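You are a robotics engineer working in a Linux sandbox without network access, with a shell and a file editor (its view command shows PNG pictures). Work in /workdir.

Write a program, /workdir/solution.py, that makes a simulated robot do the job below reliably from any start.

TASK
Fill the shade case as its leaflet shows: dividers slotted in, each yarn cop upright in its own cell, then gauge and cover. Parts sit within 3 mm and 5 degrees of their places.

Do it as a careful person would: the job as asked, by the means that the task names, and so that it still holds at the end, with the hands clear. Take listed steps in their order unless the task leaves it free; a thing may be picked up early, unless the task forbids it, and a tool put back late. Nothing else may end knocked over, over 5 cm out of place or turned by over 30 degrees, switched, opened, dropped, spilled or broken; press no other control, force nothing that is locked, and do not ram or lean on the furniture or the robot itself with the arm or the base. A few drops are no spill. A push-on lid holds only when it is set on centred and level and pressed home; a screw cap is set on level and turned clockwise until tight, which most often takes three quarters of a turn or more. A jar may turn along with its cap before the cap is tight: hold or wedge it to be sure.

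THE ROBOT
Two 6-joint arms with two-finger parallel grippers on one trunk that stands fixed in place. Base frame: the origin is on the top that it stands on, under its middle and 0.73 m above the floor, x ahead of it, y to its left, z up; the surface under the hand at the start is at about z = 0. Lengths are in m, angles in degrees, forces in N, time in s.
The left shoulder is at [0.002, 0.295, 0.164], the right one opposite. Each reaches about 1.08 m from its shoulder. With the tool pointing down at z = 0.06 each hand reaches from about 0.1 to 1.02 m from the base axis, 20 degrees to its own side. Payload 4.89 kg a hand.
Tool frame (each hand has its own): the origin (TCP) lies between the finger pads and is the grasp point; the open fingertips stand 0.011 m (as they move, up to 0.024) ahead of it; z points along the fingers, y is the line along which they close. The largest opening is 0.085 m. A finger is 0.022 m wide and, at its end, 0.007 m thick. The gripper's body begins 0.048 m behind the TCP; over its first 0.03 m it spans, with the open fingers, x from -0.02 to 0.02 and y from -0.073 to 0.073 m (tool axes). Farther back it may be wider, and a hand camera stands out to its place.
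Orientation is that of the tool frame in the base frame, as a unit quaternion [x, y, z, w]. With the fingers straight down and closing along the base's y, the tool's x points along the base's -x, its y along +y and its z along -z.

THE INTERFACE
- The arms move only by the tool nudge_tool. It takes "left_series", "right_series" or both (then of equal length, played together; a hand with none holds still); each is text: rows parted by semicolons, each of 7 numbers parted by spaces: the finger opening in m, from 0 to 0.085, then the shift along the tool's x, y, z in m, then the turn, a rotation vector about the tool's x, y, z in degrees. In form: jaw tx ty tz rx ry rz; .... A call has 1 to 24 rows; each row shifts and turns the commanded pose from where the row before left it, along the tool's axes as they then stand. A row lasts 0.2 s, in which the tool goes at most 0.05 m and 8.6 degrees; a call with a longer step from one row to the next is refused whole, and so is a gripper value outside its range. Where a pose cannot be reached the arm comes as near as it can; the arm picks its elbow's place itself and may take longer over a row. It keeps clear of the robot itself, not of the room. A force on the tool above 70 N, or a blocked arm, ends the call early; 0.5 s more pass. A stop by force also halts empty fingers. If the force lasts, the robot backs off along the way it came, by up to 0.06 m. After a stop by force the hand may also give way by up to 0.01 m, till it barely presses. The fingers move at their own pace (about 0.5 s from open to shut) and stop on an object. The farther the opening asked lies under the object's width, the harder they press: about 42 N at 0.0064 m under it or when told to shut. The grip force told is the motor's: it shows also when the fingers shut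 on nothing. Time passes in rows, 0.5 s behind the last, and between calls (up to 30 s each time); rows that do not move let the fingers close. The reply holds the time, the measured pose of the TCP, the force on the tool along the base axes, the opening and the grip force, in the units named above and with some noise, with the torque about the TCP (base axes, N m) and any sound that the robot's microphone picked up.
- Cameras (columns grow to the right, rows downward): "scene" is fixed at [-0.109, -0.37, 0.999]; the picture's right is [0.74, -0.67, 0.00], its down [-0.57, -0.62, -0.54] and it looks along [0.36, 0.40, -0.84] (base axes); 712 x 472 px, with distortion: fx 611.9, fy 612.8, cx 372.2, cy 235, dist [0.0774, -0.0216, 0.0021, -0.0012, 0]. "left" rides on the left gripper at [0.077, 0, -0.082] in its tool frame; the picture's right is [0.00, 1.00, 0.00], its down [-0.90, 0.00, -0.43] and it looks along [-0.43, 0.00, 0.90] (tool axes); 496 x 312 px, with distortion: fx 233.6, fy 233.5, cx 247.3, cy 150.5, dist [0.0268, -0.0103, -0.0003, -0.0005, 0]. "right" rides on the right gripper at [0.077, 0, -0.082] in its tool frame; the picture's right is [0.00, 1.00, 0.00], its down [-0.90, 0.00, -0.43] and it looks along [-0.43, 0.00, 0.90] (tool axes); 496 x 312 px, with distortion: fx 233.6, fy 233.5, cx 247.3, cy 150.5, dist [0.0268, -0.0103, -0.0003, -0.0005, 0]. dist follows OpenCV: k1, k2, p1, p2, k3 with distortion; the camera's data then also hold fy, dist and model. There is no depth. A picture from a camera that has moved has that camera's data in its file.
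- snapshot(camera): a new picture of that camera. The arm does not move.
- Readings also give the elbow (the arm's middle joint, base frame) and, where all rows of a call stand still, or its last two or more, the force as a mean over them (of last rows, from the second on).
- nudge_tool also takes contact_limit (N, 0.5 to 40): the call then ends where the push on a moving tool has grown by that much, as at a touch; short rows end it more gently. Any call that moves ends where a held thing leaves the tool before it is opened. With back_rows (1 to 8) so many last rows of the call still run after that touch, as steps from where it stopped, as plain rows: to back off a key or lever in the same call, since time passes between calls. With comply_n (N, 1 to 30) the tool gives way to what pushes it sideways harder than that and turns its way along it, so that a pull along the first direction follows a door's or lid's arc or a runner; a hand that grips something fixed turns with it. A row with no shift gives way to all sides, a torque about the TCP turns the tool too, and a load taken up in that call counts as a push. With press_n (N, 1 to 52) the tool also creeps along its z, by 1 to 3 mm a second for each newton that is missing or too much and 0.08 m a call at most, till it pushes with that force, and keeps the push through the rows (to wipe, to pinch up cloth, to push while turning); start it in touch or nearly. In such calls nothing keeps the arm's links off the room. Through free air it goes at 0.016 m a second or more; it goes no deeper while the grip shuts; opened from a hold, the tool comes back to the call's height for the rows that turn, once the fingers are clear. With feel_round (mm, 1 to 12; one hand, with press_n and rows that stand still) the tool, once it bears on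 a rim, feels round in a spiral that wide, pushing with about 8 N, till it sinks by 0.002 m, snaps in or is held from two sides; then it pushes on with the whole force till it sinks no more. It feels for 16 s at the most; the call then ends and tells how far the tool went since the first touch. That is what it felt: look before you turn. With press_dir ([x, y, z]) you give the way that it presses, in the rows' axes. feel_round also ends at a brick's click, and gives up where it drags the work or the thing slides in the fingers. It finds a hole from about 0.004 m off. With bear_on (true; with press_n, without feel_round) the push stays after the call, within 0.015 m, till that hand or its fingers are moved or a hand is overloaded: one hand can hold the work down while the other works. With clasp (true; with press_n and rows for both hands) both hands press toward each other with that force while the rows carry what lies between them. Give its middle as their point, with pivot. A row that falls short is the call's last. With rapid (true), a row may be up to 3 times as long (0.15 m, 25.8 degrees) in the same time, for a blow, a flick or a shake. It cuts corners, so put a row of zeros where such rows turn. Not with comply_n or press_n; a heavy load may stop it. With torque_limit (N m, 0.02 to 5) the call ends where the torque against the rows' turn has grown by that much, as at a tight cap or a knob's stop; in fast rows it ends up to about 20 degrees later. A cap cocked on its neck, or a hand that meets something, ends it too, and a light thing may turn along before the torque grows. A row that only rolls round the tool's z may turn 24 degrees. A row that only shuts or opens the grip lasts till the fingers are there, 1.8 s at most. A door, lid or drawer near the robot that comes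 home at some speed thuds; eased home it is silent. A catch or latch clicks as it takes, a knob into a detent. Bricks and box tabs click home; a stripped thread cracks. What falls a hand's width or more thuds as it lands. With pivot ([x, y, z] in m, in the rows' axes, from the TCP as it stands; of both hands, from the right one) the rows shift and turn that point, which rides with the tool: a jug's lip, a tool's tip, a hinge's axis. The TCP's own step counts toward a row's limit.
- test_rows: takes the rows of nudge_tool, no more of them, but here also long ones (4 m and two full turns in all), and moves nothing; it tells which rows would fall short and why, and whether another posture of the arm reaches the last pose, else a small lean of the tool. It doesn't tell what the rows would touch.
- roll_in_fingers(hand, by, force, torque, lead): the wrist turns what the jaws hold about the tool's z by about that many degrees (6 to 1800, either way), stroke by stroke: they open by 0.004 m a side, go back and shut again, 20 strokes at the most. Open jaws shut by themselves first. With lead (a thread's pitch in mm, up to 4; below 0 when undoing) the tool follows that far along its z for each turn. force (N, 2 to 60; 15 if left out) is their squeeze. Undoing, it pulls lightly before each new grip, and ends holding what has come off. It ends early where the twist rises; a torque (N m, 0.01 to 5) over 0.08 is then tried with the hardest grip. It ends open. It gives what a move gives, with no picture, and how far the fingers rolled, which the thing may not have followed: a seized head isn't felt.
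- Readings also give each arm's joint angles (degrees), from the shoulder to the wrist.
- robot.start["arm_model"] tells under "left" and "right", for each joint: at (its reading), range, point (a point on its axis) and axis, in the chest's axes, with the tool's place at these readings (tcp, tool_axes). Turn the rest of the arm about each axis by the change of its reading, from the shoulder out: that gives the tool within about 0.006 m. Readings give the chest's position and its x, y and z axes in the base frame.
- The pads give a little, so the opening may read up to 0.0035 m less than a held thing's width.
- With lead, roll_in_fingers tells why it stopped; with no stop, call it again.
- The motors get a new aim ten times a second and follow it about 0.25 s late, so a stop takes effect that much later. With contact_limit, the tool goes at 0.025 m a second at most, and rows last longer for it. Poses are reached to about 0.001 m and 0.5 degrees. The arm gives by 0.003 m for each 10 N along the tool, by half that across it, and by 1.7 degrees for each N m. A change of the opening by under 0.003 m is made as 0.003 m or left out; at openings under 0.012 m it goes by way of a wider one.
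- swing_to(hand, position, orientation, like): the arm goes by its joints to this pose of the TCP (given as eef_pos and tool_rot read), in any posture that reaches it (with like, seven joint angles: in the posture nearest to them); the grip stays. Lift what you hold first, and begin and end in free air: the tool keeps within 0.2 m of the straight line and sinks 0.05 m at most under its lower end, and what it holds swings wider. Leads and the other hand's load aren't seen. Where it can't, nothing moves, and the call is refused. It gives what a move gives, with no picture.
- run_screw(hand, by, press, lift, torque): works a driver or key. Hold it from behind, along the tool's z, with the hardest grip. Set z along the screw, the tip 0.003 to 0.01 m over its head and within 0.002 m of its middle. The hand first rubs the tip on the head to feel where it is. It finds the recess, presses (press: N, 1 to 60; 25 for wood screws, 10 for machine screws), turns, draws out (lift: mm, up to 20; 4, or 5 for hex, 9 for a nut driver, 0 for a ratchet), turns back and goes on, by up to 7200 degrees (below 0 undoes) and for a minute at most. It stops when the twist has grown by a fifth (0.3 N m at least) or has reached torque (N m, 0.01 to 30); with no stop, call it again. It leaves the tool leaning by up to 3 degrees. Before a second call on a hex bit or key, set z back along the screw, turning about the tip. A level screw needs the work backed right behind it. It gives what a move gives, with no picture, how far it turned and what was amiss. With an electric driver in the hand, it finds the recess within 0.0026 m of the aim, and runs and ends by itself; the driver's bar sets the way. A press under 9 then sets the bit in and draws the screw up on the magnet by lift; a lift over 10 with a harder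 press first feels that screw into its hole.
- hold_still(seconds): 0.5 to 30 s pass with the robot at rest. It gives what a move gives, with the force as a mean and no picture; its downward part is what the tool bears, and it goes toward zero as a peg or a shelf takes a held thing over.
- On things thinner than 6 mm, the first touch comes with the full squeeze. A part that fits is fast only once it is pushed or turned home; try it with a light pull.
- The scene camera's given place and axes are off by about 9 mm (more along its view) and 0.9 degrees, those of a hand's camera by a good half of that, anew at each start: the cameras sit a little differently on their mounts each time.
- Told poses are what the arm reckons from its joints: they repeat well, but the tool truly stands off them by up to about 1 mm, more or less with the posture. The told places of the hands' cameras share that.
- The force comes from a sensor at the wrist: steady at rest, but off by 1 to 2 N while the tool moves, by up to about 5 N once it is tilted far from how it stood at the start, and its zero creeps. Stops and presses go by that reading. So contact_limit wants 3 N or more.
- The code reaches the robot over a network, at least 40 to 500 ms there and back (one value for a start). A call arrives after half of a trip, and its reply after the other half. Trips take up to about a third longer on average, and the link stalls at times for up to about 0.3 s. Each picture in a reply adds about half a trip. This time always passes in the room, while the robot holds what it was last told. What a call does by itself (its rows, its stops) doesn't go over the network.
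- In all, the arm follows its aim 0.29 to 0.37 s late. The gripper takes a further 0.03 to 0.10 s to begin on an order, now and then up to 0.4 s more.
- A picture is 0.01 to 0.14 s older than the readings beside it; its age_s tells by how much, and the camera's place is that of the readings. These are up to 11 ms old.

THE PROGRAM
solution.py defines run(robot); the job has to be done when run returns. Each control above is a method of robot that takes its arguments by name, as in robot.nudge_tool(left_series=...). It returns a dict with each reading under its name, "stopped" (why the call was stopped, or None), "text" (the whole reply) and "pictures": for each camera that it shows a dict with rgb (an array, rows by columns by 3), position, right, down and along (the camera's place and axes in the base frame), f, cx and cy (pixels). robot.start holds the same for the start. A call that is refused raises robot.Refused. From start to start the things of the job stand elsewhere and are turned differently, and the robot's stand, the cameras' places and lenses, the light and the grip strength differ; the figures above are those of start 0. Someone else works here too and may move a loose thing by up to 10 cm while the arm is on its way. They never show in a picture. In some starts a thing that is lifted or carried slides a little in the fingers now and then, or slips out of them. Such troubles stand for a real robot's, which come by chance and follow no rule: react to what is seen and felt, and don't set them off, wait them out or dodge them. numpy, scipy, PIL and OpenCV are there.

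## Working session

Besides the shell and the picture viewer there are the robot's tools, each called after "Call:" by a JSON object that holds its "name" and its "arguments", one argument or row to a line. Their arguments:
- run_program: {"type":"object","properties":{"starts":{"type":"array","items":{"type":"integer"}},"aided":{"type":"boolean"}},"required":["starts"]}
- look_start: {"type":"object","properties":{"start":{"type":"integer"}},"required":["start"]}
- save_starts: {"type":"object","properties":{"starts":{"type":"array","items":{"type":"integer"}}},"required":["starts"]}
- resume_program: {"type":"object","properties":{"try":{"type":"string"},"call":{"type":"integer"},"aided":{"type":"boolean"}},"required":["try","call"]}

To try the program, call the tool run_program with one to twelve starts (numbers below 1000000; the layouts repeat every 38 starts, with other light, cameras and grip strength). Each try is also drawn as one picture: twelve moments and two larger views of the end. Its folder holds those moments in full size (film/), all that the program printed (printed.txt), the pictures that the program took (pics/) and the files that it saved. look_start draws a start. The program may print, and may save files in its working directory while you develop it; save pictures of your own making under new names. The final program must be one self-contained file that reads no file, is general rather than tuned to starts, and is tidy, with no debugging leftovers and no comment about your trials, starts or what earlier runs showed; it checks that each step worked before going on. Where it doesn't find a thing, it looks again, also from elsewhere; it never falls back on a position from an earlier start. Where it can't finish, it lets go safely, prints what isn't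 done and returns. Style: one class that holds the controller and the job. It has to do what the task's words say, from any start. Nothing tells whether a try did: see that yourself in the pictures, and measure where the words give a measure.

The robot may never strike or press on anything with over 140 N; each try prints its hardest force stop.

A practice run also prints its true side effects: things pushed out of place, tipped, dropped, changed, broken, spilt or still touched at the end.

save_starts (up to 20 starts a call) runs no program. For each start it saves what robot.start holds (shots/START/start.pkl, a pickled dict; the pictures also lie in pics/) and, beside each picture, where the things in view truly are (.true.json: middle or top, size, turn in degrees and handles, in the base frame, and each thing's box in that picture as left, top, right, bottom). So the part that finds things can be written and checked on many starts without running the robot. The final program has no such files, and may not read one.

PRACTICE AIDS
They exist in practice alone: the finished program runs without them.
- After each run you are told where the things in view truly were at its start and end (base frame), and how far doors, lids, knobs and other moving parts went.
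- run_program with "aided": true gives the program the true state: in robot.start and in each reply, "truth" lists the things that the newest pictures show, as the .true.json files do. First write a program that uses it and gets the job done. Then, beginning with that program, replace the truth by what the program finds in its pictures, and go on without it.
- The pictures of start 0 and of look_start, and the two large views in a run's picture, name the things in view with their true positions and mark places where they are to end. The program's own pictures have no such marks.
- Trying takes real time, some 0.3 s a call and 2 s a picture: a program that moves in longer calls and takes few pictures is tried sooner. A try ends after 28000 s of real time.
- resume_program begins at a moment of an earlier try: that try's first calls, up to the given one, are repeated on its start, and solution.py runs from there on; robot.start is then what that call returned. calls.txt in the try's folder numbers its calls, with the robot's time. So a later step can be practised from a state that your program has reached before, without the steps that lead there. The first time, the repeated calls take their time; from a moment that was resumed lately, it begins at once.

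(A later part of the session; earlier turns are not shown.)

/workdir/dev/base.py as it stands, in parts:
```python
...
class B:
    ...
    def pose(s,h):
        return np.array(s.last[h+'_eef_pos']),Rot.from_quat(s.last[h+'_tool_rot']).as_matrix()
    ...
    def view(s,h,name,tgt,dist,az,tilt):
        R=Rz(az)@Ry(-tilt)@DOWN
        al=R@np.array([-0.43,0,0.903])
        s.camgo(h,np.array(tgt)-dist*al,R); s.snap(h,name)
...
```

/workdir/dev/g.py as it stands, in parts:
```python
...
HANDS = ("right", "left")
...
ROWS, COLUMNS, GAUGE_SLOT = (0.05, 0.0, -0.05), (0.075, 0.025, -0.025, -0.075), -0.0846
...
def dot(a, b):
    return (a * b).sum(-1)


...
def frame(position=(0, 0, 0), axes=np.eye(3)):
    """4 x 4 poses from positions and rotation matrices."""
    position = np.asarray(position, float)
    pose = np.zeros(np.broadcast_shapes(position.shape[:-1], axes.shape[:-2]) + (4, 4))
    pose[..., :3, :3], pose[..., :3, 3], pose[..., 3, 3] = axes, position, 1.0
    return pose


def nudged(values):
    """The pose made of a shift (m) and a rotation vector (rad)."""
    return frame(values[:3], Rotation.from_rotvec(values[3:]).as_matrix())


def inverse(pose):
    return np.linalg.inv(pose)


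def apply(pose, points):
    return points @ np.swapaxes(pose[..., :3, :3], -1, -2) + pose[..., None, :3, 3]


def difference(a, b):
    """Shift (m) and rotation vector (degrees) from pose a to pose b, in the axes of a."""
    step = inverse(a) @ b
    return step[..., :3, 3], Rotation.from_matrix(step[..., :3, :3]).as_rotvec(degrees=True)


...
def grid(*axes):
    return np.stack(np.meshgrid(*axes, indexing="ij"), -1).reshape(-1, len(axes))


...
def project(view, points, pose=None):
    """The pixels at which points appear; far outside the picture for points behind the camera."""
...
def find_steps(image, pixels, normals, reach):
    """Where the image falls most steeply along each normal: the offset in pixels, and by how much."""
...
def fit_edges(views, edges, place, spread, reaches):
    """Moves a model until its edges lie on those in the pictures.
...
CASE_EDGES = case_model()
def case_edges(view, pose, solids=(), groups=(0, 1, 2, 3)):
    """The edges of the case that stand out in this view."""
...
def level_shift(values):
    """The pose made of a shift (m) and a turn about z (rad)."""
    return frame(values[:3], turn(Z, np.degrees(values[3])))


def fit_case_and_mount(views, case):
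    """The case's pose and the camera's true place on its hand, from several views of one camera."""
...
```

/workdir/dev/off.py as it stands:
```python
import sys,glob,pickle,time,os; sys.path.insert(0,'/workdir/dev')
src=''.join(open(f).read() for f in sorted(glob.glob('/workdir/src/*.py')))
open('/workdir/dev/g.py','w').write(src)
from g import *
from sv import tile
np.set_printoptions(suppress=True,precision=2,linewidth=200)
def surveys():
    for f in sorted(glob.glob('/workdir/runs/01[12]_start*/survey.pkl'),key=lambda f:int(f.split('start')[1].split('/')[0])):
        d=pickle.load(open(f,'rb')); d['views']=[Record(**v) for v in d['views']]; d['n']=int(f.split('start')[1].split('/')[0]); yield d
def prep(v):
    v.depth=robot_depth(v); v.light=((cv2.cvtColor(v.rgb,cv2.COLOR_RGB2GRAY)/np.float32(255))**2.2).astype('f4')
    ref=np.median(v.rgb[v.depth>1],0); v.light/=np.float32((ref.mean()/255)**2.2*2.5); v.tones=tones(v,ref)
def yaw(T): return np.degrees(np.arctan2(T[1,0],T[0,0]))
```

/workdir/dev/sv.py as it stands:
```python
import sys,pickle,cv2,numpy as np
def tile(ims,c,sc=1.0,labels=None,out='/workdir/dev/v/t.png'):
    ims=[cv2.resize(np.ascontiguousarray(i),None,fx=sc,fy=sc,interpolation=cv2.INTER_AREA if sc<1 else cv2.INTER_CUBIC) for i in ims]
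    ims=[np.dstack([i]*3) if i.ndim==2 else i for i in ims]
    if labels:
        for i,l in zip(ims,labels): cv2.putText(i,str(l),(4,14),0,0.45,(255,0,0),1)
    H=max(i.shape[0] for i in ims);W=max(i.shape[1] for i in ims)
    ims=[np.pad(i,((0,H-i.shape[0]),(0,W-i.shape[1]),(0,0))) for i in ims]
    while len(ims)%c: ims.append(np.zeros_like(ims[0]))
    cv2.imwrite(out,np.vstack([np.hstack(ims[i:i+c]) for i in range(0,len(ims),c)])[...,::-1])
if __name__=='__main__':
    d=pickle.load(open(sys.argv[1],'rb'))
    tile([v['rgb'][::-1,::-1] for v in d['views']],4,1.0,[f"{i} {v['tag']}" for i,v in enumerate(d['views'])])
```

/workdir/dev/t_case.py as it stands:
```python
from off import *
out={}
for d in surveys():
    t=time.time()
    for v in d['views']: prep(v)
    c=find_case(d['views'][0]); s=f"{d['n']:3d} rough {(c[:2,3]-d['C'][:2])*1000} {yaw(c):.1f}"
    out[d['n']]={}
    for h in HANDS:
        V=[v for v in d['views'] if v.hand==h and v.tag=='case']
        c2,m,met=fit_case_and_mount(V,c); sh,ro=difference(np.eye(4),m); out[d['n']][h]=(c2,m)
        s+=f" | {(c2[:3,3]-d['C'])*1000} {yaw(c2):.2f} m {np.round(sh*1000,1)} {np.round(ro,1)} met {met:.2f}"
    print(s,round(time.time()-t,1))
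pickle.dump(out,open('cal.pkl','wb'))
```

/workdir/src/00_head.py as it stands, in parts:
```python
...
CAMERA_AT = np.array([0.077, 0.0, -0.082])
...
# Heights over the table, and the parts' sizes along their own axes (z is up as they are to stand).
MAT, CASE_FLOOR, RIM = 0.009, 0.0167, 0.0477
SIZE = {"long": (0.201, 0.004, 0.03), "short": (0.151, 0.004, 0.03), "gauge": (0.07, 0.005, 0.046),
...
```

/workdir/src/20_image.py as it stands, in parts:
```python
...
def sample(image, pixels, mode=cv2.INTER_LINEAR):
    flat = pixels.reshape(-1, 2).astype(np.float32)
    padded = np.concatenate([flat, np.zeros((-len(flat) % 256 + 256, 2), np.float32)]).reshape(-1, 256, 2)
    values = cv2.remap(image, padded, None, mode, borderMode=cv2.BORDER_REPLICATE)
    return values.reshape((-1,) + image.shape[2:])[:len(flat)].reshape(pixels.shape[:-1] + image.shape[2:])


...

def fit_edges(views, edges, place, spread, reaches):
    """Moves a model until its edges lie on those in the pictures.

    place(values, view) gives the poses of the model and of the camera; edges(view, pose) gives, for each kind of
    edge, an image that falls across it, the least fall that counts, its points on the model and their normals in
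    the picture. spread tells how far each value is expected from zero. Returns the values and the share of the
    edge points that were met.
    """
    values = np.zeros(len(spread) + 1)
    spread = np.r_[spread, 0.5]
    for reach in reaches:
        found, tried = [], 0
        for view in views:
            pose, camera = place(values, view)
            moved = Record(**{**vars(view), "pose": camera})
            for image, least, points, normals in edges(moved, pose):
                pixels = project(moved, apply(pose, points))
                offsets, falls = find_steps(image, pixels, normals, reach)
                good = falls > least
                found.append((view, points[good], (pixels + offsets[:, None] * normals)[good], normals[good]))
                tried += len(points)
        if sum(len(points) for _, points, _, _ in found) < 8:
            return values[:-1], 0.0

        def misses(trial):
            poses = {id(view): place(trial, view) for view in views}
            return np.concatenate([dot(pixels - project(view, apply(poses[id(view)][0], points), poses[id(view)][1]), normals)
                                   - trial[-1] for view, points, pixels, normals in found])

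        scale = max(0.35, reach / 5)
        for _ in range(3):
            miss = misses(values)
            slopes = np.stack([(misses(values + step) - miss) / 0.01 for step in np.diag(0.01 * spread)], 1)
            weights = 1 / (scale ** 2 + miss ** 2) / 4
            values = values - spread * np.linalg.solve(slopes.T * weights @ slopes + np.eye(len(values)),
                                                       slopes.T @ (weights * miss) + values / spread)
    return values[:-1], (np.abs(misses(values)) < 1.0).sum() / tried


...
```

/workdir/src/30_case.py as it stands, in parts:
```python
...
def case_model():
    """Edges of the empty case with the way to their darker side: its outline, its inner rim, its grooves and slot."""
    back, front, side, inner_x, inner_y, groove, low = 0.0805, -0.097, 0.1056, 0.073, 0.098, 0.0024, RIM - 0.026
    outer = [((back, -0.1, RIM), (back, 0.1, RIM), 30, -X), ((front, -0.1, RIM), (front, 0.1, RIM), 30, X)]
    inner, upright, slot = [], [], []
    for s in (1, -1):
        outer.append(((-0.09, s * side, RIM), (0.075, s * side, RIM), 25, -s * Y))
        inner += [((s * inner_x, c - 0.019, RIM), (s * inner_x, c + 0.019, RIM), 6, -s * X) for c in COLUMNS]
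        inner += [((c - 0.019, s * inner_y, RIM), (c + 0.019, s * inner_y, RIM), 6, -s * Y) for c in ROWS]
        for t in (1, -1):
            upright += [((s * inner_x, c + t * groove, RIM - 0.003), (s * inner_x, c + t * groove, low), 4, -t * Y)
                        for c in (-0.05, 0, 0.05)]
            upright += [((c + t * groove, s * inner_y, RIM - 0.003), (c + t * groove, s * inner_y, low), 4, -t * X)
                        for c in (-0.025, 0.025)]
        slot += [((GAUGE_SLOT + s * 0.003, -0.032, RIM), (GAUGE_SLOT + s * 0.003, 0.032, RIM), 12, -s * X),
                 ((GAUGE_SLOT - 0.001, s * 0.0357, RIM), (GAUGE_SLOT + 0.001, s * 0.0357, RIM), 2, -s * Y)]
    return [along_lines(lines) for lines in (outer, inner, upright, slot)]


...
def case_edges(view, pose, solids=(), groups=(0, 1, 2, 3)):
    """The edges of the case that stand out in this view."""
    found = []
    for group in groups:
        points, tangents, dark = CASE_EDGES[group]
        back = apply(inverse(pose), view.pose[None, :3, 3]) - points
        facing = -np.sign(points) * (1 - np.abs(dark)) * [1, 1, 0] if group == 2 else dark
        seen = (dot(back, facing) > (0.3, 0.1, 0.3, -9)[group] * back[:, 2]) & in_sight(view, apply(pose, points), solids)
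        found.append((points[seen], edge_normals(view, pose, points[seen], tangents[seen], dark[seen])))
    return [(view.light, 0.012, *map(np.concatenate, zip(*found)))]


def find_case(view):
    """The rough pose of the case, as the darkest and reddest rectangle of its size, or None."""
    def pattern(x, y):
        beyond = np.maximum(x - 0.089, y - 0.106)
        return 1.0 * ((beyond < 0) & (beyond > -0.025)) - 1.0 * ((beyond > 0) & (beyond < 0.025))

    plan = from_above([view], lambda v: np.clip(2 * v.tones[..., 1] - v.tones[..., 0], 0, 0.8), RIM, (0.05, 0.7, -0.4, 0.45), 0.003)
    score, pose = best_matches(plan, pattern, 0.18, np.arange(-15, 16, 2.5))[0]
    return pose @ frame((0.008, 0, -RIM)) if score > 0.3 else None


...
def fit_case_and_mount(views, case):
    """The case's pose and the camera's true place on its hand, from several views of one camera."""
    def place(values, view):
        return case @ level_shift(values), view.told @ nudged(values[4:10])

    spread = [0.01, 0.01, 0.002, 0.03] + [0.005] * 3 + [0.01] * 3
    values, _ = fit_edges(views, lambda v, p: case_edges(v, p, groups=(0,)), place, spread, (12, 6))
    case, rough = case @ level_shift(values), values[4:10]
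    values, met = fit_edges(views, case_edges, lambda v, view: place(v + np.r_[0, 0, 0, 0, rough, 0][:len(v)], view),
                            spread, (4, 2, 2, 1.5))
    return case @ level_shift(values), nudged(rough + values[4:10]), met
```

```bash
cd /workdir/dev; cat > t_case2.py <<'E'
from off import *
import g
D=list(surveys()); cal=pickle.load(open('cal.pkl','rb'))
ims=[];stats={}
for d in D:
  for h in HANDS:
    V=[v for v in d['views'] if v.hand==h and v.tag=='case']
    for v in V: prep(v)
    case=frame(d['C'])
    def place(values, view): return case @ level_shift(values), view.told @ nudged(values[4:10])
    val,met=fit_edges(V,case_edges,place,[0.002,0.002,0.001,0.0003]+[0.005]*3+[0.01]*3,(8,4,2,2,1.5))
    s=f"{d['n']} {h} {val[:3]*1000} {met:.2f} per view:"
    for v in V:
        c,v.pose=place(val,v)
        base=v.pose.copy()
        w,m2=fit_edges([v],case_edges,lambda x,view:(c@nudged(x[:6]),base),[0.002]*3+[0.01]*3,(2,2,1.5))
        s+=f" {np.round(w[:3]*1000,1)}{np.degrees(w[5]):.2f} {m2:.2f}"
        c2=c@nudged(w)
        for gi in range(4):
            im,_,P,N=case_edges(v,c2,groups=(gi,))[0]
            if not len(P): continue
            px=project(v,apply(c2,P)); o,f=find_steps(im,px,N,2); ok=f>0.012
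            for p,oo in zip(P[ok],o[ok]): stats.setdefault((gi,'x' if gi!=2 and (abs(abs(p[0])-0.073)<1e-6 or abs(p[0]-0.0805)<1e-6 or abs(p[0]+0.097)<1e-6 or (gi==3 and abs(p[1])<0.034)) else 'y', int(np.sign(p[0])) if gi==0 else 0),[]).append(oo)
            if d['n'] in(0,29) and h=='left':
                if gi==0: I=cv2.resize(v.rgb,None,fx=2,fy=2,interpolation=cv2.INTER_CUBIC); ims.append(I)
                for q,oo,k in zip(px,o,ok): cv2.circle(I,tuple((q*2+.5).round().astype(int).tolist()),2,(0,255,0) if k and abs(oo)<.7 else (255,0,0) if k else (0,0,255),-1)
    if d['n'] in (0,2,14,29): print(s)
for k,v in sorted(stats.items()): print(k,len(v),np.percentile(v,[10,25,50,75,90]))
tile(ims[:4],2)
E
python t_case2.py
```

```text
0 right [ 0.52 -0.13  1.1 ] 0.86 per view: [0.2 0.  0.3]-0.00 0.92 [-0.3 -0.6 -0.3]0.13 0.80 [ 0.3 -0.2 -0.1]-0.10 0.81 [-0.1  0.3 -0.2]0.06 0.96 [-0.6  0.6 -0.7]-0.25 0.78
0 left [-0.16 -1.04 -0.57] 0.67 per view: [-0.1 -0.1  0. ]-0.06 0.77 [-0.7 -0.5 -0.5]0.06 0.80 [-1.4 -1.2 -0.5]-0.40 0.90 [ 0.7  1.2 -0.3]0.19 0.92 [-0.1  1.  -1.1]-0.18 0.76
2 right [-2.22  0.92  0.52] 0.63 per view: [-0.3 -0.8  1.8]0.02 0.90 [0.1 0.5 0.5]0.24 0.83 [-0.4 -0.5 -0.1]0.05 0.84 [-0.7 -1.   0.8]-0.04 0.94 [-0.3 -2.1 -0.2]-0.16 0.77
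2 left [-2.21 -0.12  2.08] 0.88 per view: [0.  0.1 0.2]-0.03 0.85 [-0.4 -0.1 -0.3]0.18 0.84 [ 0.3 -0.5 -0.3]-0.04 0.96 [ 0.3  0.1 -0.2]0.07 0.96 [-0.4 -0.3  0. ]-0.26 0.76
14 right [1.1  0.88 1.09] 0.80 per view: [ 0. -0.  0.]-0.03 0.92 [-0.9 -0.5 -0.9]0.16 0.82 [-0.5 -1.7 -1.5]-0.27 0.80 [0.6 0.1 0.4]0.14 0.93 [-0.3  0.3 -0.3]-0.18 0.85
14 left [0.11 0.96 1.11] 0.87 per view: [0.1 0.1 0.3]-0.03 0.87 [-0.6 -0.3 -0.4]0.16 0.84 [ 0.1 -0.7 -0.2]0.00 0.95 [ 0.2  0.2 -0.2]0.03 0.96 [-0.3  0.1 -0.4]-0.22 0.80
29 right [ 0.45 -0.16  0.67] 0.80 per view: [0.2 0.  0.2]0.00 0.89 [-0.4 -0.4 -0.3]0.12 0.72 [ 0.2 -0.6 -0.3]-0.02 0.77 [ 0.2  0.2 -0.2]0.04 0.89 [-0.6  0.4 -0.5]-0.13 0.72
29 left [ 0.87 -0.85  0.33] 0.77 per view: [-0.   0.1 -0.1]-0.04 0.84 [-1.1 -0.4 -0.3]0.04 0.77 [-0.2 -0.4  0.1]-0.11 0.84 [ 0.9  0.5 -0.3]0.13 0.92 [ 0.1  0.7 -0.6]-0.10 0.70
(0, 'x', -1) 2220 [-0.2   0.05  0.24  0.43  1.27]
(0, 'x', 1) 2671 [-0.77 -0.49 -0.01  0.08  0.17]
(0, 'y', -1) 2347 [-0.41 -0.23 -0.04  0.08  0.17]
(0, 'y', 1) 1852 [-0.42 -0.24  0.02  0.13  0.29]
(1, 'x', 0) 4345 [-0.39 -0.3  -0.19 -0.07  0.12]
(1, 'y', 0) 3171 [-0.41 -0.31 -0.18 -0.01  0.13]
(2, 'y', 0) 3769 [-0.27 -0.13 -0.    0.14  0.43]
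(3, 'x', 0) 3695 [-0.49 -0.36 -0.21 -0.11 -0.03]
(3, 'y', 0) 621 [-0.47 -0.33 -0.22 -0.15 -0.06]
```

View /workdir/dev/v/t.png

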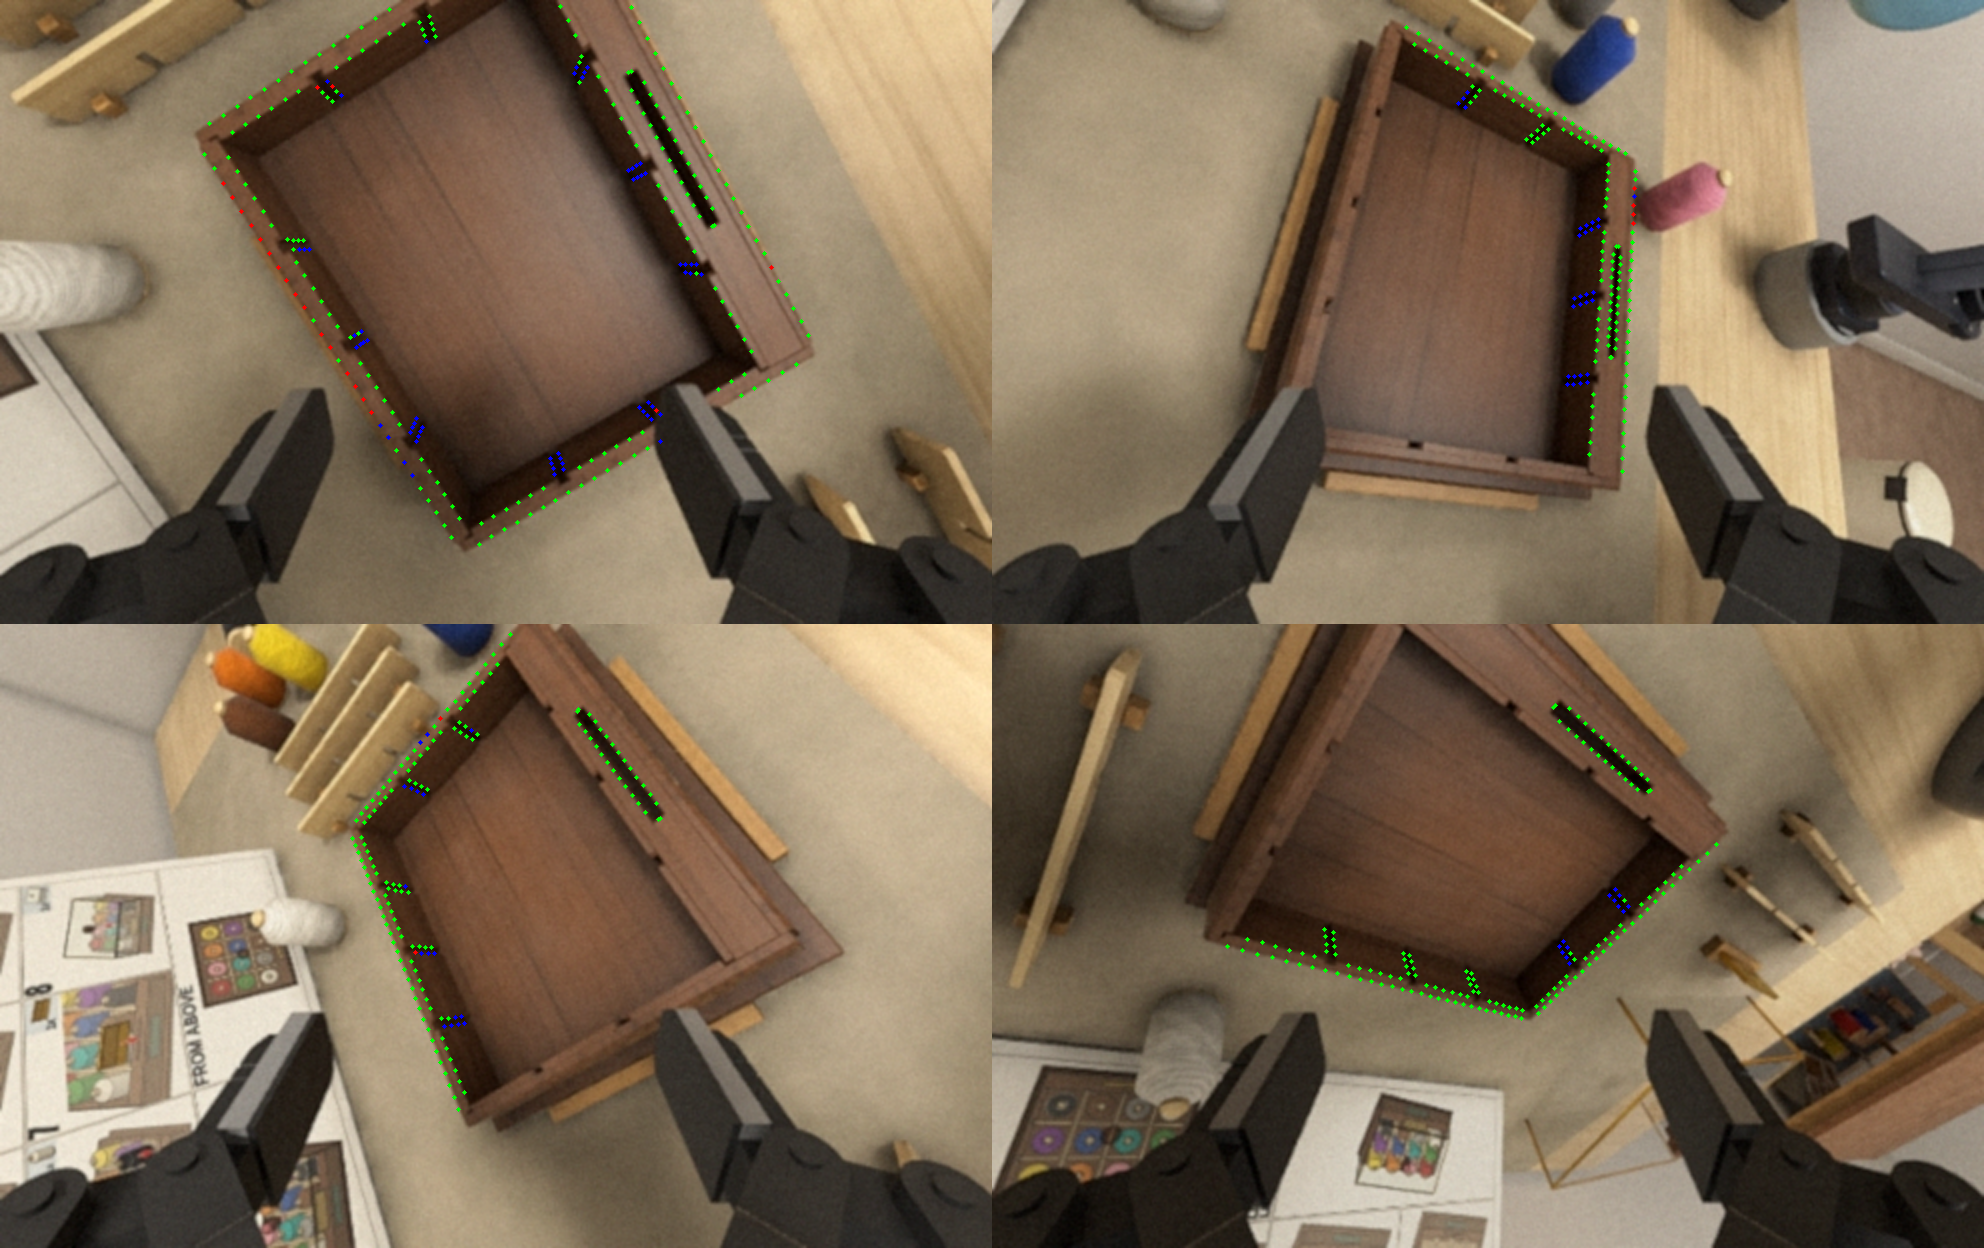

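```bash
cd /workdir/dev; cat > t_case3.py <<'E'
from off import *
import g
D=list(surveys()); sets=[]
names='back front side inner_x inner_y groove slotx slotw slotl zout zin zslot pitch'.split()
def basis(gi,P):
    B=np.zeros((len(P),len(names),3)); s=np.sign(P); n=names.index
    for i,p in enumerate(P):
        if gi==0:
            if abs(abs(p[1])-SIDE)<1e-6: B[i,n('side'),1]=s[i,1]
            else: B[i,n('back' if p[0]>0 else 'front'),0]=1
            B[i,n('zout'),2]=1
        if gi in(1,2):
            ax=0 if abs(abs(p[0])-IX)<1e-6 else 1; B[i,n(('inner_x','inner_y')[ax]),ax]=s[i,ax]
            if gi==1: B[i,n('zin'),2]=1
            else:
                c=np.round(p[1-ax]/0.025)*0.025; B[i,n('groove'),1-ax]=np.sign(p[1-ax]-c)
        if gi==3:
            B[i,n('slotx'),0]=1; B[i,n('zslot'),2]=1
            if abs(p[1])<0.034: B[i,n('slotw'),0]=np.sign(p[0]-GAUGE_SLOT)
            else: B[i,n('slotl'),1]=s[i,1]
    return B
SIDE=np.abs(CASE_EDGES[0][0][:,1]).max(); IX=np.abs(CASE_EDGES[1][0][:,0]).max()
H=np.eye(len(names))/0.001**2;b=np.zeros(len(names)); rec=[]
for d in D:
  for h in HANDS:
    V=[v for v in d['views'] if v.hand==h and v.tag=='case']
    for v in V: prep(v)
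    case=frame(d['C'])
    def place(values, view): return case @ level_shift(values), view.told @ nudged(values[4:10])
    sp=np.array([0.002,0.002,0.001,0.003]+[0.005]*3+[0.01]*3)
    val,met=fit_edges(V,case_edges,place,sp,(12,8,6,4,4,2,2,2,1.5))
    if met<0.75: print('skip',d['n'],h,met); continue
    J=[];Jd=[];r=[]
    for v in V:
        c,v.pose=place(val,v)
        for gi in range(4):
            im,_,P,N=case_edges(v,c,groups=(gi,))[0]
            if not len(P): continue
            px=project(v,apply(c,P)); o,f=find_steps(im,px,N,2); ok=(f>0.012)&(abs(o)<1.2); P,N,px,o=P[ok],N[ok],px[ok],o[ok]
            if not len(P): continue
            f=lambda x,Q: dot(project(v,apply(place(x,v)[0],Q),place(x,v)[1])-px,N)
            J.append(np.c_[np.stack([f(val+1e-5*e,P)/1e-5 for e in np.eye(10)],1),np.ones(len(P))]); B=basis(gi,P)
            Jd.append(np.stack([f(val,P+1e-5*B[:,k])/1e-5 for k in range(len(names))],1)); r.append(o)
    J,Jd,r=map(np.concatenate,(J,Jd,r)); w=1/(0.35**2+r**2)/4
    A=J.T*w@J+np.diag(1/np.r_[sp,.5]**2); Bm=J.T*w@Jd; ga=J.T@(w*r)-np.r_[val,0]/np.r_[sp,.5]**2
    H+=Jd.T*w@Jd-Bm.T@np.linalg.solve(A,Bm); b+=Jd.T@(w*r)-Bm.T@np.linalg.solve(A,ga); rec.append((A,Bm,ga,val,J,Jd,r))
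x=np.linalg.solve(H,b); print(dict(zip(names,np.round(x*1000,2).tolist())))
V=np.array([val+np.linalg.solve(A,ga-Bm@x)[:10] for A,Bm,ga,val,*_ in rec]); V0=np.array([r[3] for r in rec])
for U in (V0,V): print('mean',U[:,:3].mean(0)*1000,np.degrees(U[:,3].mean()),'std',U[:,:3].std(0)*1000,np.degrees(U[:,3].std()))
print('mad',np.median([np.median(abs(r)) for *_,r in rec]),np.median([np.median(abs(r-Jd@x-J@np.linalg.solve(A,ga-Bm@x))) for A,Bm,ga,val,J,Jd,r in rec]),'bias',np.mean([np.linalg.solve(A,ga-Bm@x)[10] for A,Bm,ga,*_ in rec]))
E
python t_case3.py
```

```text
skip 0 left 0.6806903991370011
{'back': 0.95, 'front': -0.56, 'side': 1.0, 'inner_x': -0.08, 'inner_y': -0.08, 'groove': -0.09, 'slotx': 0.05, 'slotw': 0.09, 'slotl': 0.08, 'zout': -0.0, 'zin': 1.4, 'zslot': 1.17, 'pitch': 0.0}
mean [-0.34 -0.14  1.1 ] -0.05456890989512451 std [0.87 0.63 0.47] 0.14648655694835944
mean [-0.46 -0.14  0.08] -0.04121384928915275 std [0.87 0.61 0.48] 0.15642168945723037
mad 0.2145695686340332 0.1240772006066787 bias -0.0784301917464734
```

```bash
cd /workdir; python - <<'E'
import re
p='src/20_image.py'; s=open(p).read()
s=s.replace('''def fit_edges(views, edges, place, spread, reaches):''','''def best_shift(edges, slack):
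    """The shift in the picture, up to slack pixels, that puts the most edge points on an edge."""
    steps = np.arange(-slack, slack + 0.1, 1.0 if slack < 9 else 2.0)
    shifts = grid(steps, steps)
    score = -0.05 * dot(shifts, shifts) / max(slack, 1) ** 2 * sum(len(edge[2]) for edge in edges)
    for image, least, pixels, normals in edges:
        fall = sample(image, pixels + shifts[:, None] - 1.5 * normals) - sample(image, pixels + shifts[:, None] + 1.5 * normals)
        score = score + np.tanh(fall / (4 * least)).sum(1)
    return shifts[score.argmax()]


def fit_edges(views, edges, place, spread, rounds):''')
s=s.replace('''    the picture. spread tells how far each value is expected from zero. Returns the values and the share of the
    edge points that were met.''','''    the picture. spread tells how far each value is expected from zero. Each round gives how many pixels the model
    as a whole, and then each point, may be off. Returns the values and the share of the edge points that were met.''')
s=s.replace('''    for reach in reaches:''','''    for slack, reach in rounds:''')
s=s.replace('''            for image, least, points, normals in edges(moved, pose):
                pixels = project(moved, apply(pose, points))
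                offsets, falls''','''            kinds = [(image, least, project(moved, apply(pose, points)), normals, points)
                     for image, least, points, normals in edges(moved, pose) if len(points)]
            shift = best_shift([kind[:4] for kind in kinds], slack) if slack else 0.0
            for image, least, pixels, normals, points in kinds:
                pixels = pixels + shift
                offsets, falls''')
s=s.replace('''        scale = max(0.35, reach / 5)
        for _ in range(3):
''','''        for scale in max(0.35, reach / 5) + np.array([slack / 2, slack / 6, 0, 0]):
''')
open(p,'w').write(s)
p='src/30_case.py'; s=open(p).read()
s=s.replace('''    back, front, side, inner_x, inner_y, groove, low = 0.0805, -0.097, 0.1056, 0.073, 0.098, 0.0024, RIM - 0.026
    outer = [((back, -0.1, RIM), (back, 0.1, RIM), 30, -X), ((front, -0.1, RIM), (front, 0.1, RIM), 30, X)]''','''    back, front, side, inner_x, inner_y, groove = 0.0815, -0.0976, 0.1066, 0.073, 0.098, 0.0023
    high, low = RIM - 0.0013, RIM - 0.026
    outer = [((back, -0.1, high), (back, 0.1, high), 30, -X), ((front, -0.1, high), (front, 0.1, high), 30, X)]''')
s=s.replace("outer.append(((-0.09, s * side, RIM), (0.075, s * side, RIM), 25, -s * Y))","outer.append(((-0.09, s * side, high), (0.075, s * side, high), 25, -s * Y))")
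s=s.replace("> (0.3, 0.1, 0.3, -9)[group]","> (0.4, 0.1, 0.3, -9)[group]")
s=s.replace("(view.light, 0.012,","(view.light, 0.008,")
i=s.index("    spread = [0.01, 0.01, 0.002, 0.03]")
s=s[:i]+'''    spread = [0.01, 0.01, 0.001, 0.02] + [0.005] * 3 + [0.01] * 3
    values, met = fit_edges(views, case_edges, place, spread, ((22, 5), (10, 4), (4, 3), (0, 2), (0, 2), (0, 1.5)))
    return case @ level_shift(values), nudged(values[4:]), met
'''
s=s.replace("return pose @ frame((0.008, 0, -RIM)) if score > 0.3 else None","""if score < 0.3:
        return None
    rough = pose @ frame((0.008, 0, -RIM))
    values, met = fit_edges([view], case_edges, lambda v, _: (rough @ level_shift(v), view.pose), [0.01, 0.01, 0.005, 0.05],
                            ((8, 3), (3, 2), (0, 2)))
    return rough @ level_shift(values * [1, 1, 0, 1]) if met > 0.4 else None""")
open(p,'w').write(s)
p='src/00_head.py'; s=open(p).read()
s=s.replace("0.009, 0.0167, 0.0477","0.009, 0.0178, 0.0488"); open(p,'w').write(s)
E
cd dev; python t_case.py | cut -c1-190
```

```text
  0 rough [ 3.5 -0.8] -0.1 | [0.29 0.02 0.05] 0.30 m [ 2.  -2.8 -3.9] [-0.  -0.1 -0.3] met 0.91 | [ 0.52 -0.73 -1.92] -1.14 m [-1.4 -1.  -4.3] [-0.2  0.1  1.8] met 0.76 0.9
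  2 rough [-5.54 -2.38] 0.6 | [-0.41 -0.17 -0.35] -0.04 m [1.  4.2 5.8] [0.  0.1 0.5] met 0.91 | [-2.21 -0.1   1.25] -0.04 m [ 0.2  4.4 -3.1] [-0.1  0.8 -0.4] met 0.93 0.8
  5 rough [3.89 2.42] -0.7 | [ 0.11 -0.52 -0.33] -0.19 m [ 0.1 -4.   6.2] [ 0.2 -0.4 -0.6] met 0.83 | [-1.06 -0.37  0.6 ] -0.32 m [ 1.1  3.5 11.6] [-0.2 -0.   0.3] met 0.86 0.8
  6 rough [-4.39  7.84] -0.0 | [-0.89  0.68  0.05] 0.20 m [-6.5  0.8 -6.5] [-0.5  0.1 -0.2] met 0.94 | [-1.37  0.95  0.9 ] 0.06 m [-4.   0.2  5.6] [-0.1 -0.2 -0.1] met 0.89 0.9
 12 rough [-0.22 -6.84] 0.5 | [ 0.14 -0.25 -0.82] 0.77 m [ 0.1 -0.   6.5] [ 0.1  0.8 -0.2] met 0.83 | [0.77 0.15 0.96] -0.11 m [ 4.2 -3.  -0.9] [-0.4 -0.2  0.3] met 0.87 0.8
 13 rough [ 0.87 -5.56] 0.2 | [-0.5  -0.49 -0.34] -0.16 m [ 4.4  1.3 -0.4] [ 0.2 -0.   0.4] met 0.86 | [-1.24 -1.2   0.66] -0.02 m [ 0.   4.4 -4.9] [ 0.2 -0.2  0.1] met 0.90 0.8
 14 rough [ 6.79 -3.63] -0.3 | [1.48 0.56 0.58] -0.57 m [ 5.1 -0.6 -3.8] [ 0.6 -0.1  0.2] met 0.85 | [0.36 1.06 0.21] -0.23 m [ 0.2 -1.6 -6.6] [-0.2  0.4 -0.2] met 0.93 0.8
 19 rough [ 3.8  -7.85] -0.3 | [-0.09 -0.85 -0.21] -0.16 m [ 1.1 -1.8  4.6] [0.5 0.7 0.1] met 0.85 | [-0.97 -1.26  0.67] -0.12 m [-3.5  0.5  0.5] [-0.9  0.   0.2] met 0.94 0.7
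 20 rough [ 1.07 -0.9 ] -0.1 | [-0.36  0.15 -0.13] -0.18 m [-3.8  0.5 -3.2] [0.2 0.7 0.2] met 0.91 | [ 0.11 -0.9   0.83] -0.20 m [-1.7  0.4  6.5] [-1.   0.   0.4] met 0.88 0.8
 21 rough [0.75 0.89] 0.6 | [0.52 0.53 0.16] 0.31 m [-0.1 -1.4  0.6] [-0.1 -0.   0.2] met 0.94 | [ 0.37 -0.14  0.63] 0.33 m [ 2.8 -0.2 -5.5] [-0.1 -0.3 -0.3] met 0.95 0.9
 23 rough [ 2.47 -0.09] 0.1 | [-1.17 -0.8  -0.34] -0.01 m [-3.  -1.7  0. ] [0.3 0.2 0.3] met 0.92 | [-1.85 -0.03  0.38] 0.03 m [ 2.  -6.   8.4] [-0.6 -0.7 -0.2] met 0.85 0.8
 28 rough [-2.87 -1.59] -0.4 | [-0.31 -0.8  -0.08] 0.01 m [-2.1  1.3  4.8] [-0.1  0.4 -0.4] met 0.88 | [-1.61 -0.05  0.52] -0.08 m [-0.9  4.3 -4.8] [-0.2  0.1 -0. ] met 0.93 0.9
 29 rough [ 2.86 -5.12] -0.3 | [ 0.33 -0.19 -0.31] 0.01 m [ 1.3 -6.3  5.7] [-0.4  0.5 -0.3] met 0.88 | [ 1.47 -0.2  -0.17] -0.78 m [1.2 3.9 0. ] [ 0.2 -0.5  1.2] met 0.88 0.8
 32 rough [0.92 1.3 ] -0.0 | [ 0.21  0.75 -0.31] -0.39 m [ 1.1 -3.1 -1.5] [-0.4 -0.2  0.3] met 0.92 | [0.27 0.86 0.47] -0.38 m [-0.3 -0.7 -4.3] [-0.3 -0.3  0.1] met 0.93 0.8
 35 rough [-4.65  1.71] 0.2 | [-1.87 -0.03  0.04] -0.07 m [ 2.3 -1.7 -1.8] [-0.5 -0.5  0.1] met 0.92 | [-1.12 -0.22  0.4 ] -0.16 m [-3.1  0.3  2.2] [ 0.3  0.1 -0.2] met 0.89 0.8
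 36 rough [1.99 8.5 ] -0.0 | [-0.47 -0.28  0.04] 0.36 m [-1.4 -1.2 -7.7] [-0.  -0.8 -0.5] met 0.91 | [-1.34 -0.55  0.36] 0.18 m [ 5.1 -2.3 -4.9] [ 0.2  0.  -0.4] met 0.84 0.8
```

```bash
cd /workdir/dev; python - <<'E'
from off import *
for d in surveys():
    if d['n'] not in (0,12,29,14,21,2,5): continue
    for h in HANDS:
        L=np.array([inverse(v.tool)@v.told for v in d['views'] if v.hand==h]); m=np.median(L,0)
        sh,ro=difference(L[0],L); 
        print(d['n'],h,m[:3,3]*1000,m[:3,2],'pos',np.round(np.linalg.norm(L[:,:3,3]-m[:3,3],axis=1)*1000,1),'rot',np.round(np.linalg.norm(ro-np.median(ro,0),axis=1),1))
s=pickle.load(open('../shots/0/start.pkl','rb')); print({k:v for k,v in s['pictures']['left'].items() if k!='rgb'})
for i in range(38):
    s=pickle.load(open(f'../shots/{i}/start.pkl','rb')); p=s['pictures']['left']; print(p['rgb'].shape[:2],round(p['f']),end='; ')
E
```

```text
0 right [ 76.43  -0.14 -81.62] [-0.43 -0.    0.9 ] pos [0.4 0.5 0.6 0.8 0.4 0.6 0.2 0.6 0.5 0.5 0.3] rot [0.1 0.1 0.1 0.1 0.1 0.1 0.1 0.1 0.1 0.1 0.1]
0 left [ 76.99  -0.9  -81.95] [-0.43  0.    0.9 ] pos [0.5 0.5 0.5 0.3 0.9 0.5 0.7 0.5] rot [0.1 0.  0.2 0.1 0.1 0.  0.1 0.1]
2 right [ 77.47  -0.59 -81.14] [-0.43 -0.    0.9 ] pos [0.2 0.7 0.9 0.4 0.7 0.7 0.5 0.6 0.1 0.9 0.6] rot [0.1 0.1 0.1 0.1 0.  0.1 0.  0.  0.1 0.1 0.1]
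2 left [ 78.13   0.83 -81.76] [-0.43 -0.    0.9 ] pos [0.8 0.4 0.1 0.2 0.9 0.9 1.  1.2] rot [0.1 0.1 0.1 0.1 0.1 0.  0.1 0.1]
5 right [ 76.79  -0.76 -81.41] [-0.43 -0.    0.9 ] pos [0.3 0.4 0.5 0.3 0.7 0.7 0.4 0.3 0.1 0.2 0.4] rot [0.1 0.  0.1 0.  0.  0.1 0.1 0.  0.  0.1 0. ]
5 left [ 77.89  -0.2  -81.83] [-0.43 -0.    0.9 ] pos [0.4 0.3 0.5 0.2 1.  1.1 0.8 1.4] rot [0.  0.1 0.  0.  0.1 0.1 0.  0.1]
12 right [ 76.27   0.5  -81.73] [-0.43 -0.    0.9 ] pos [0.5 0.1 0.9 0.1 0.7 0.9 0.5 0.6 0.2 0.1 0.3] rot [0.1 0.  0.1 0.1 0.1 0.2 0.1 0.1 0.1 0.  0.1]
12 left [ 76.27  -0.68 -82.59] [-0.43 -0.    0.9 ] pos [0.7 0.8 0.7 0.2 1.5 1.1 1.  0.2] rot [0.1 0.  0.  0.2 0.2 0.1 0.1 0.1]
14 right [ 76.79   0.73 -81.45] [-0.43 -0.    0.9 ] pos [0.4 0.2 1.  0.4 0.5 0.7 0.6 0.4 0.3 0.3 0.3] rot [0.1 0.1 0.1 0.1 0.1 0.  0.1 0.1 0.1 0.2 0.1]
14 left [ 75.96   0.04 -82.45] [-0.43 -0.    0.9 ] pos [0.6 0.6 0.8 0.4 1.  0.6 0.7 0.7] rot [0.  0.1 0.  0.  0.1 0.  0.1 0.1]
21 right [ 76.28   0.09 -81.75] [-0.43  0.    0.9 ] pos [0.4 0.4 0.6 0.4 0.4 0.7 0.5 0.4 0.5 0.2 0.9] rot [0.1 0.1 0.1 0.1 0.1 0.1 0.2 0.1 0.1 0.  0.2]
21 left [ 76.78  -0.76 -82.23] [-0.43  0.    0.9 ] pos [0.1 0.7 0.6 0.8 1.1 0.8 0.9 0.7] rot [0.1 0.1 0.1 0.1 0.1 0.1 0.1 0.1]
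29 right [ 76.38   0.04 -81.82] [-0.43 -0.    0.9 ] pos [0.3 0.3 0.7 0.6 0.6 0.6 0.3 0.3 0.3 0.  0.5] rot [0.2 0.1 0.1 0.1 0.1 0.  0.1 0.1 0.1 0.1 0.1]
29 left [ 76.98  -0.65 -82.03] [-0.43 -0.    0.9 ] pos [0.3 0.8 0.5 0.2 1.  0.9 1.1 0.4] rot [0.1 0.1 0.1 0.  0.2 0.1 0.1 0.1]
{'position': array([0.48, 0.04, 0.43]), 'right': array([-0.01,  1.  ,  0.  ]), 'down': array([0.9 , 0.  , 0.43]), 'along': array([ 0.43,  0.01, -0.9 ]), 'f': 233.6, 'cx': 247.3, 'cy': 150.5, 'fy': 233.5, 'dist': array([ 0.03, -0.01, -0.  , -0.  ,  0.  ]), 'model': 'radial', 'age_s': 0.022}
(312, 496) 234; (312, 496) 234; (312, 496) 234; (312, 496) 234; (312, 496) 234; (312, 496) 234; (312, 496) 234; (312, 496) 234; (312, 496) 234; (312, 496) 234; (312, 496) 234; (312, 496) 234; (312, 496) 234; (312, 496) 234; (312, 496) 234; (312, 496) 234; (312, 496) 234; (312, 496) 234; (312, 496) 234; (312, 496) 234; (312, 496) 234; (312, 496) 234; (312, 496) 234; (312, 496) 234; (312, 496) 234; (312, 496) 234; (312, 496) 234; (312, 496) 234; (312, 496) 234; (312, 496) 234; (312, 496) 234; (312, 496) 234; (312, 496) 234; (312, 496) 234; (312, 496) 234; (312, 496) 234; (312, 496) 234; (312, 496) 234; 
```

```bash
cd /workdir/dev; python - <<'E'
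from off import *
for d in surveys():
    if d['n'] not in (0,12,29,14): continue
    for h in HANDS:
        V=[v for v in d['views'] if v.hand==h]
        Rt=[v.told[:3,:3]@np.array([[0,1,0],[-.9023,0,-.4312],[-.4312,0,.9023]]) for v in V]
        A=np.concatenate([np.c_[v.tool[:3,:3],np.eye(3)] for v in V]); b=np.concatenate([v.told[:3,3]-v.tool[:3,3] for v in V])
        x=np.linalg.lstsq(A,b,rcond=None)[0]; r=(b-A@x).reshape(-1,3)
        print(d['n'],h,x*1000,'res',np.round(np.linalg.norm(r,axis=1)*1000,1))
        if d['n']==0: print(np.round(np.c_[[v.tool[:3,3] for v in V],(b.reshape(-1,3)-[v.tool[:3,:3]@CAMERA_AT for v in V])*1000],2))
E
```

```text
0 right [ 76.94   0.07 -81.51   0.62   0.12  -0.05] res [0.5 0.3 0.3 0.2 0.2 0.2 0.1 0.4 0.4 0.1 0.3]
[[ 0.36 -0.04  0.38  0.82 -0.09 -0.79]
 [ 0.4   0.09  0.14  0.55  0.16 -0.24]
 [ 0.45  0.12  0.15  0.15 -0.05 -0.56]
 [ 0.33  0.16  0.18  0.83  0.1  -0.62]
 [ 0.35  0.01  0.16  0.71  0.55 -0.59]
 [ 0.43  0.06  0.17  0.56  0.28 -0.36]
 [ 0.47 -0.15  0.26  0.61  0.02 -0.56]
 [ 0.35 -0.31  0.19  0.35  0.4  -0.3 ]
 [ 0.28 -0.12  0.22  0.04 -0.11 -0.21]
 [ 0.25  0.09  0.23  0.42  0.03 -0.6 ]
 [ 0.47  0.13  0.24  0.38  0.03 -0.56]]
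0 left [ 76.91  -0.18 -81.46   0.78  -0.3    0.49] res [0.3 0.2 0.5 0.2 0.3 0.1 0.2 0.3]
[[ 0.37  0.45  0.19  0.6  -0.44  0.23]
 [ 0.35  0.34  0.2   0.72 -0.   -0.11]
 [ 0.48  0.51  0.28  0.78 -0.9  -0.25]
 [ 0.38  0.13  0.14  1.01 -0.44 -0.14]
 [ 0.4   0.19  0.14  0.51 -0.42  0.19]
 [ 0.32  0.2   0.15  1.09 -0.61  0.29]
 [ 0.34  0.03  0.17  1.16 -0.25 -0.11]
 [ 0.43  0.06  0.17  0.9  -0.33 -0.12]]
12 right [ 76.94  -0.11 -81.45   0.7    0.62  -0.04] res [0.3 0.1 0.2 0.4 0.3 0.2 0.3 0.2 0.1 0.1 0.2]
12 left [ 77.     0.15 -81.32   1.54   0.17   0.9 ] res [0.2 0.3 0.3 0.2 0.1 0.1 0.2 0.1]
14 right [ 76.74  -0.03 -81.38  -0.02   0.8    0.05] res [0.3 0.1 0.4 0.3 0.2 0.3 0.4 0.3 0.3 0.3 0.3]
14 left [ 76.81  -0.03 -81.56   0.75   0.9    0.65] res [0.1 0.2 0.5 0.3 0.1 0.2 0.2 0.4]
29 right [ 77.03  -0.05 -81.44   0.73   0.15   0.01] res [0.2 0.3 0.2 0.2 0.3 0.3 0.1 0.1 0.1 0.1 0.7]
29 left [ 76.8    0.04 -81.05   0.92  -0.4    0.97] res [0.2 0.3 0.1 0.3 0.1 0.2 0.1 0.2]
```

```bash
cd /workdir/dev; cat > t_case4.py <<'E'
from off import *
res=[]
for d in surveys():
    for h in HANDS:
        V=[v for v in d['views'] if v.hand==h and v.tag=='case']
        for v in V: prep(v)
        row=[]
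        for mode in (0,1):
            if mode:
                for v in V: v.told=frame(v.tool[:3,3]+v.tool[:3,:3]@[0.0769,0,-0.0815],v.told[:3,:3])
            c,m,met=fit_case_and_mount(V,frame(d['C'])); R=[]
            for v in V:
                v.pose=v.told@m; im,_,P,N=case_edges(v,c)[0]; o,f=find_steps(im,project(v,apply(c,P)),N,2); R.append(o[f>.008])
            a=np.concatenate(R); row+=[np.mean(np.minimum(abs(a-np.median(a)),1)),yaw(c),*((c[:3,3]-d['C'])*1000)]
        res.append(row)
        if abs(row[1])>.45 or abs(row[6])>.45: print(d['n'],h,np.array(row),[round(float(np.median(abs(r))),2) for r in R])
res=np.array(res); print(res.mean(0),res.std(0))
E
python t_case4.py
```

```text
0 left [ 0.37 -1.14  0.52 -0.72 -1.92  0.39 -0.72 -0.37 -0.06 -2.06] [0.29, 0.2, 0.93, 0.82, 0.17]
12 right [ 0.28  0.76  0.13 -0.25 -0.83  0.24  0.55 -0.34 -1.06 -0.63] [0.26, 0.13, 0.49, 0.15, 0.16]
14 right [ 0.29 -0.56  1.47  0.56  0.57  0.27 -0.72  0.86 -0.44 -0.31] [0.26, 0.15, 0.46, 0.48, 0.17]
29 left [ 0.29 -0.77  1.46 -0.2  -0.17  0.27 -0.8   0.58  0.25 -1.2 ] [0.23, 0.26, 0.24, 0.35, 0.1]
32 left [ 0.2  -0.38  0.27  0.86  0.47  0.19 -0.55 -0.39  0.68 -0.47] [0.18, 0.2, 0.12, 0.14, 0.19]
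[ 0.21 -0.09 -0.37 -0.14  0.14  0.21 -0.08 -0.57  0.06 -0.23] [0.04 0.34 0.93 0.6  0.6  0.04 0.3  0.57 0.38 0.45]
```

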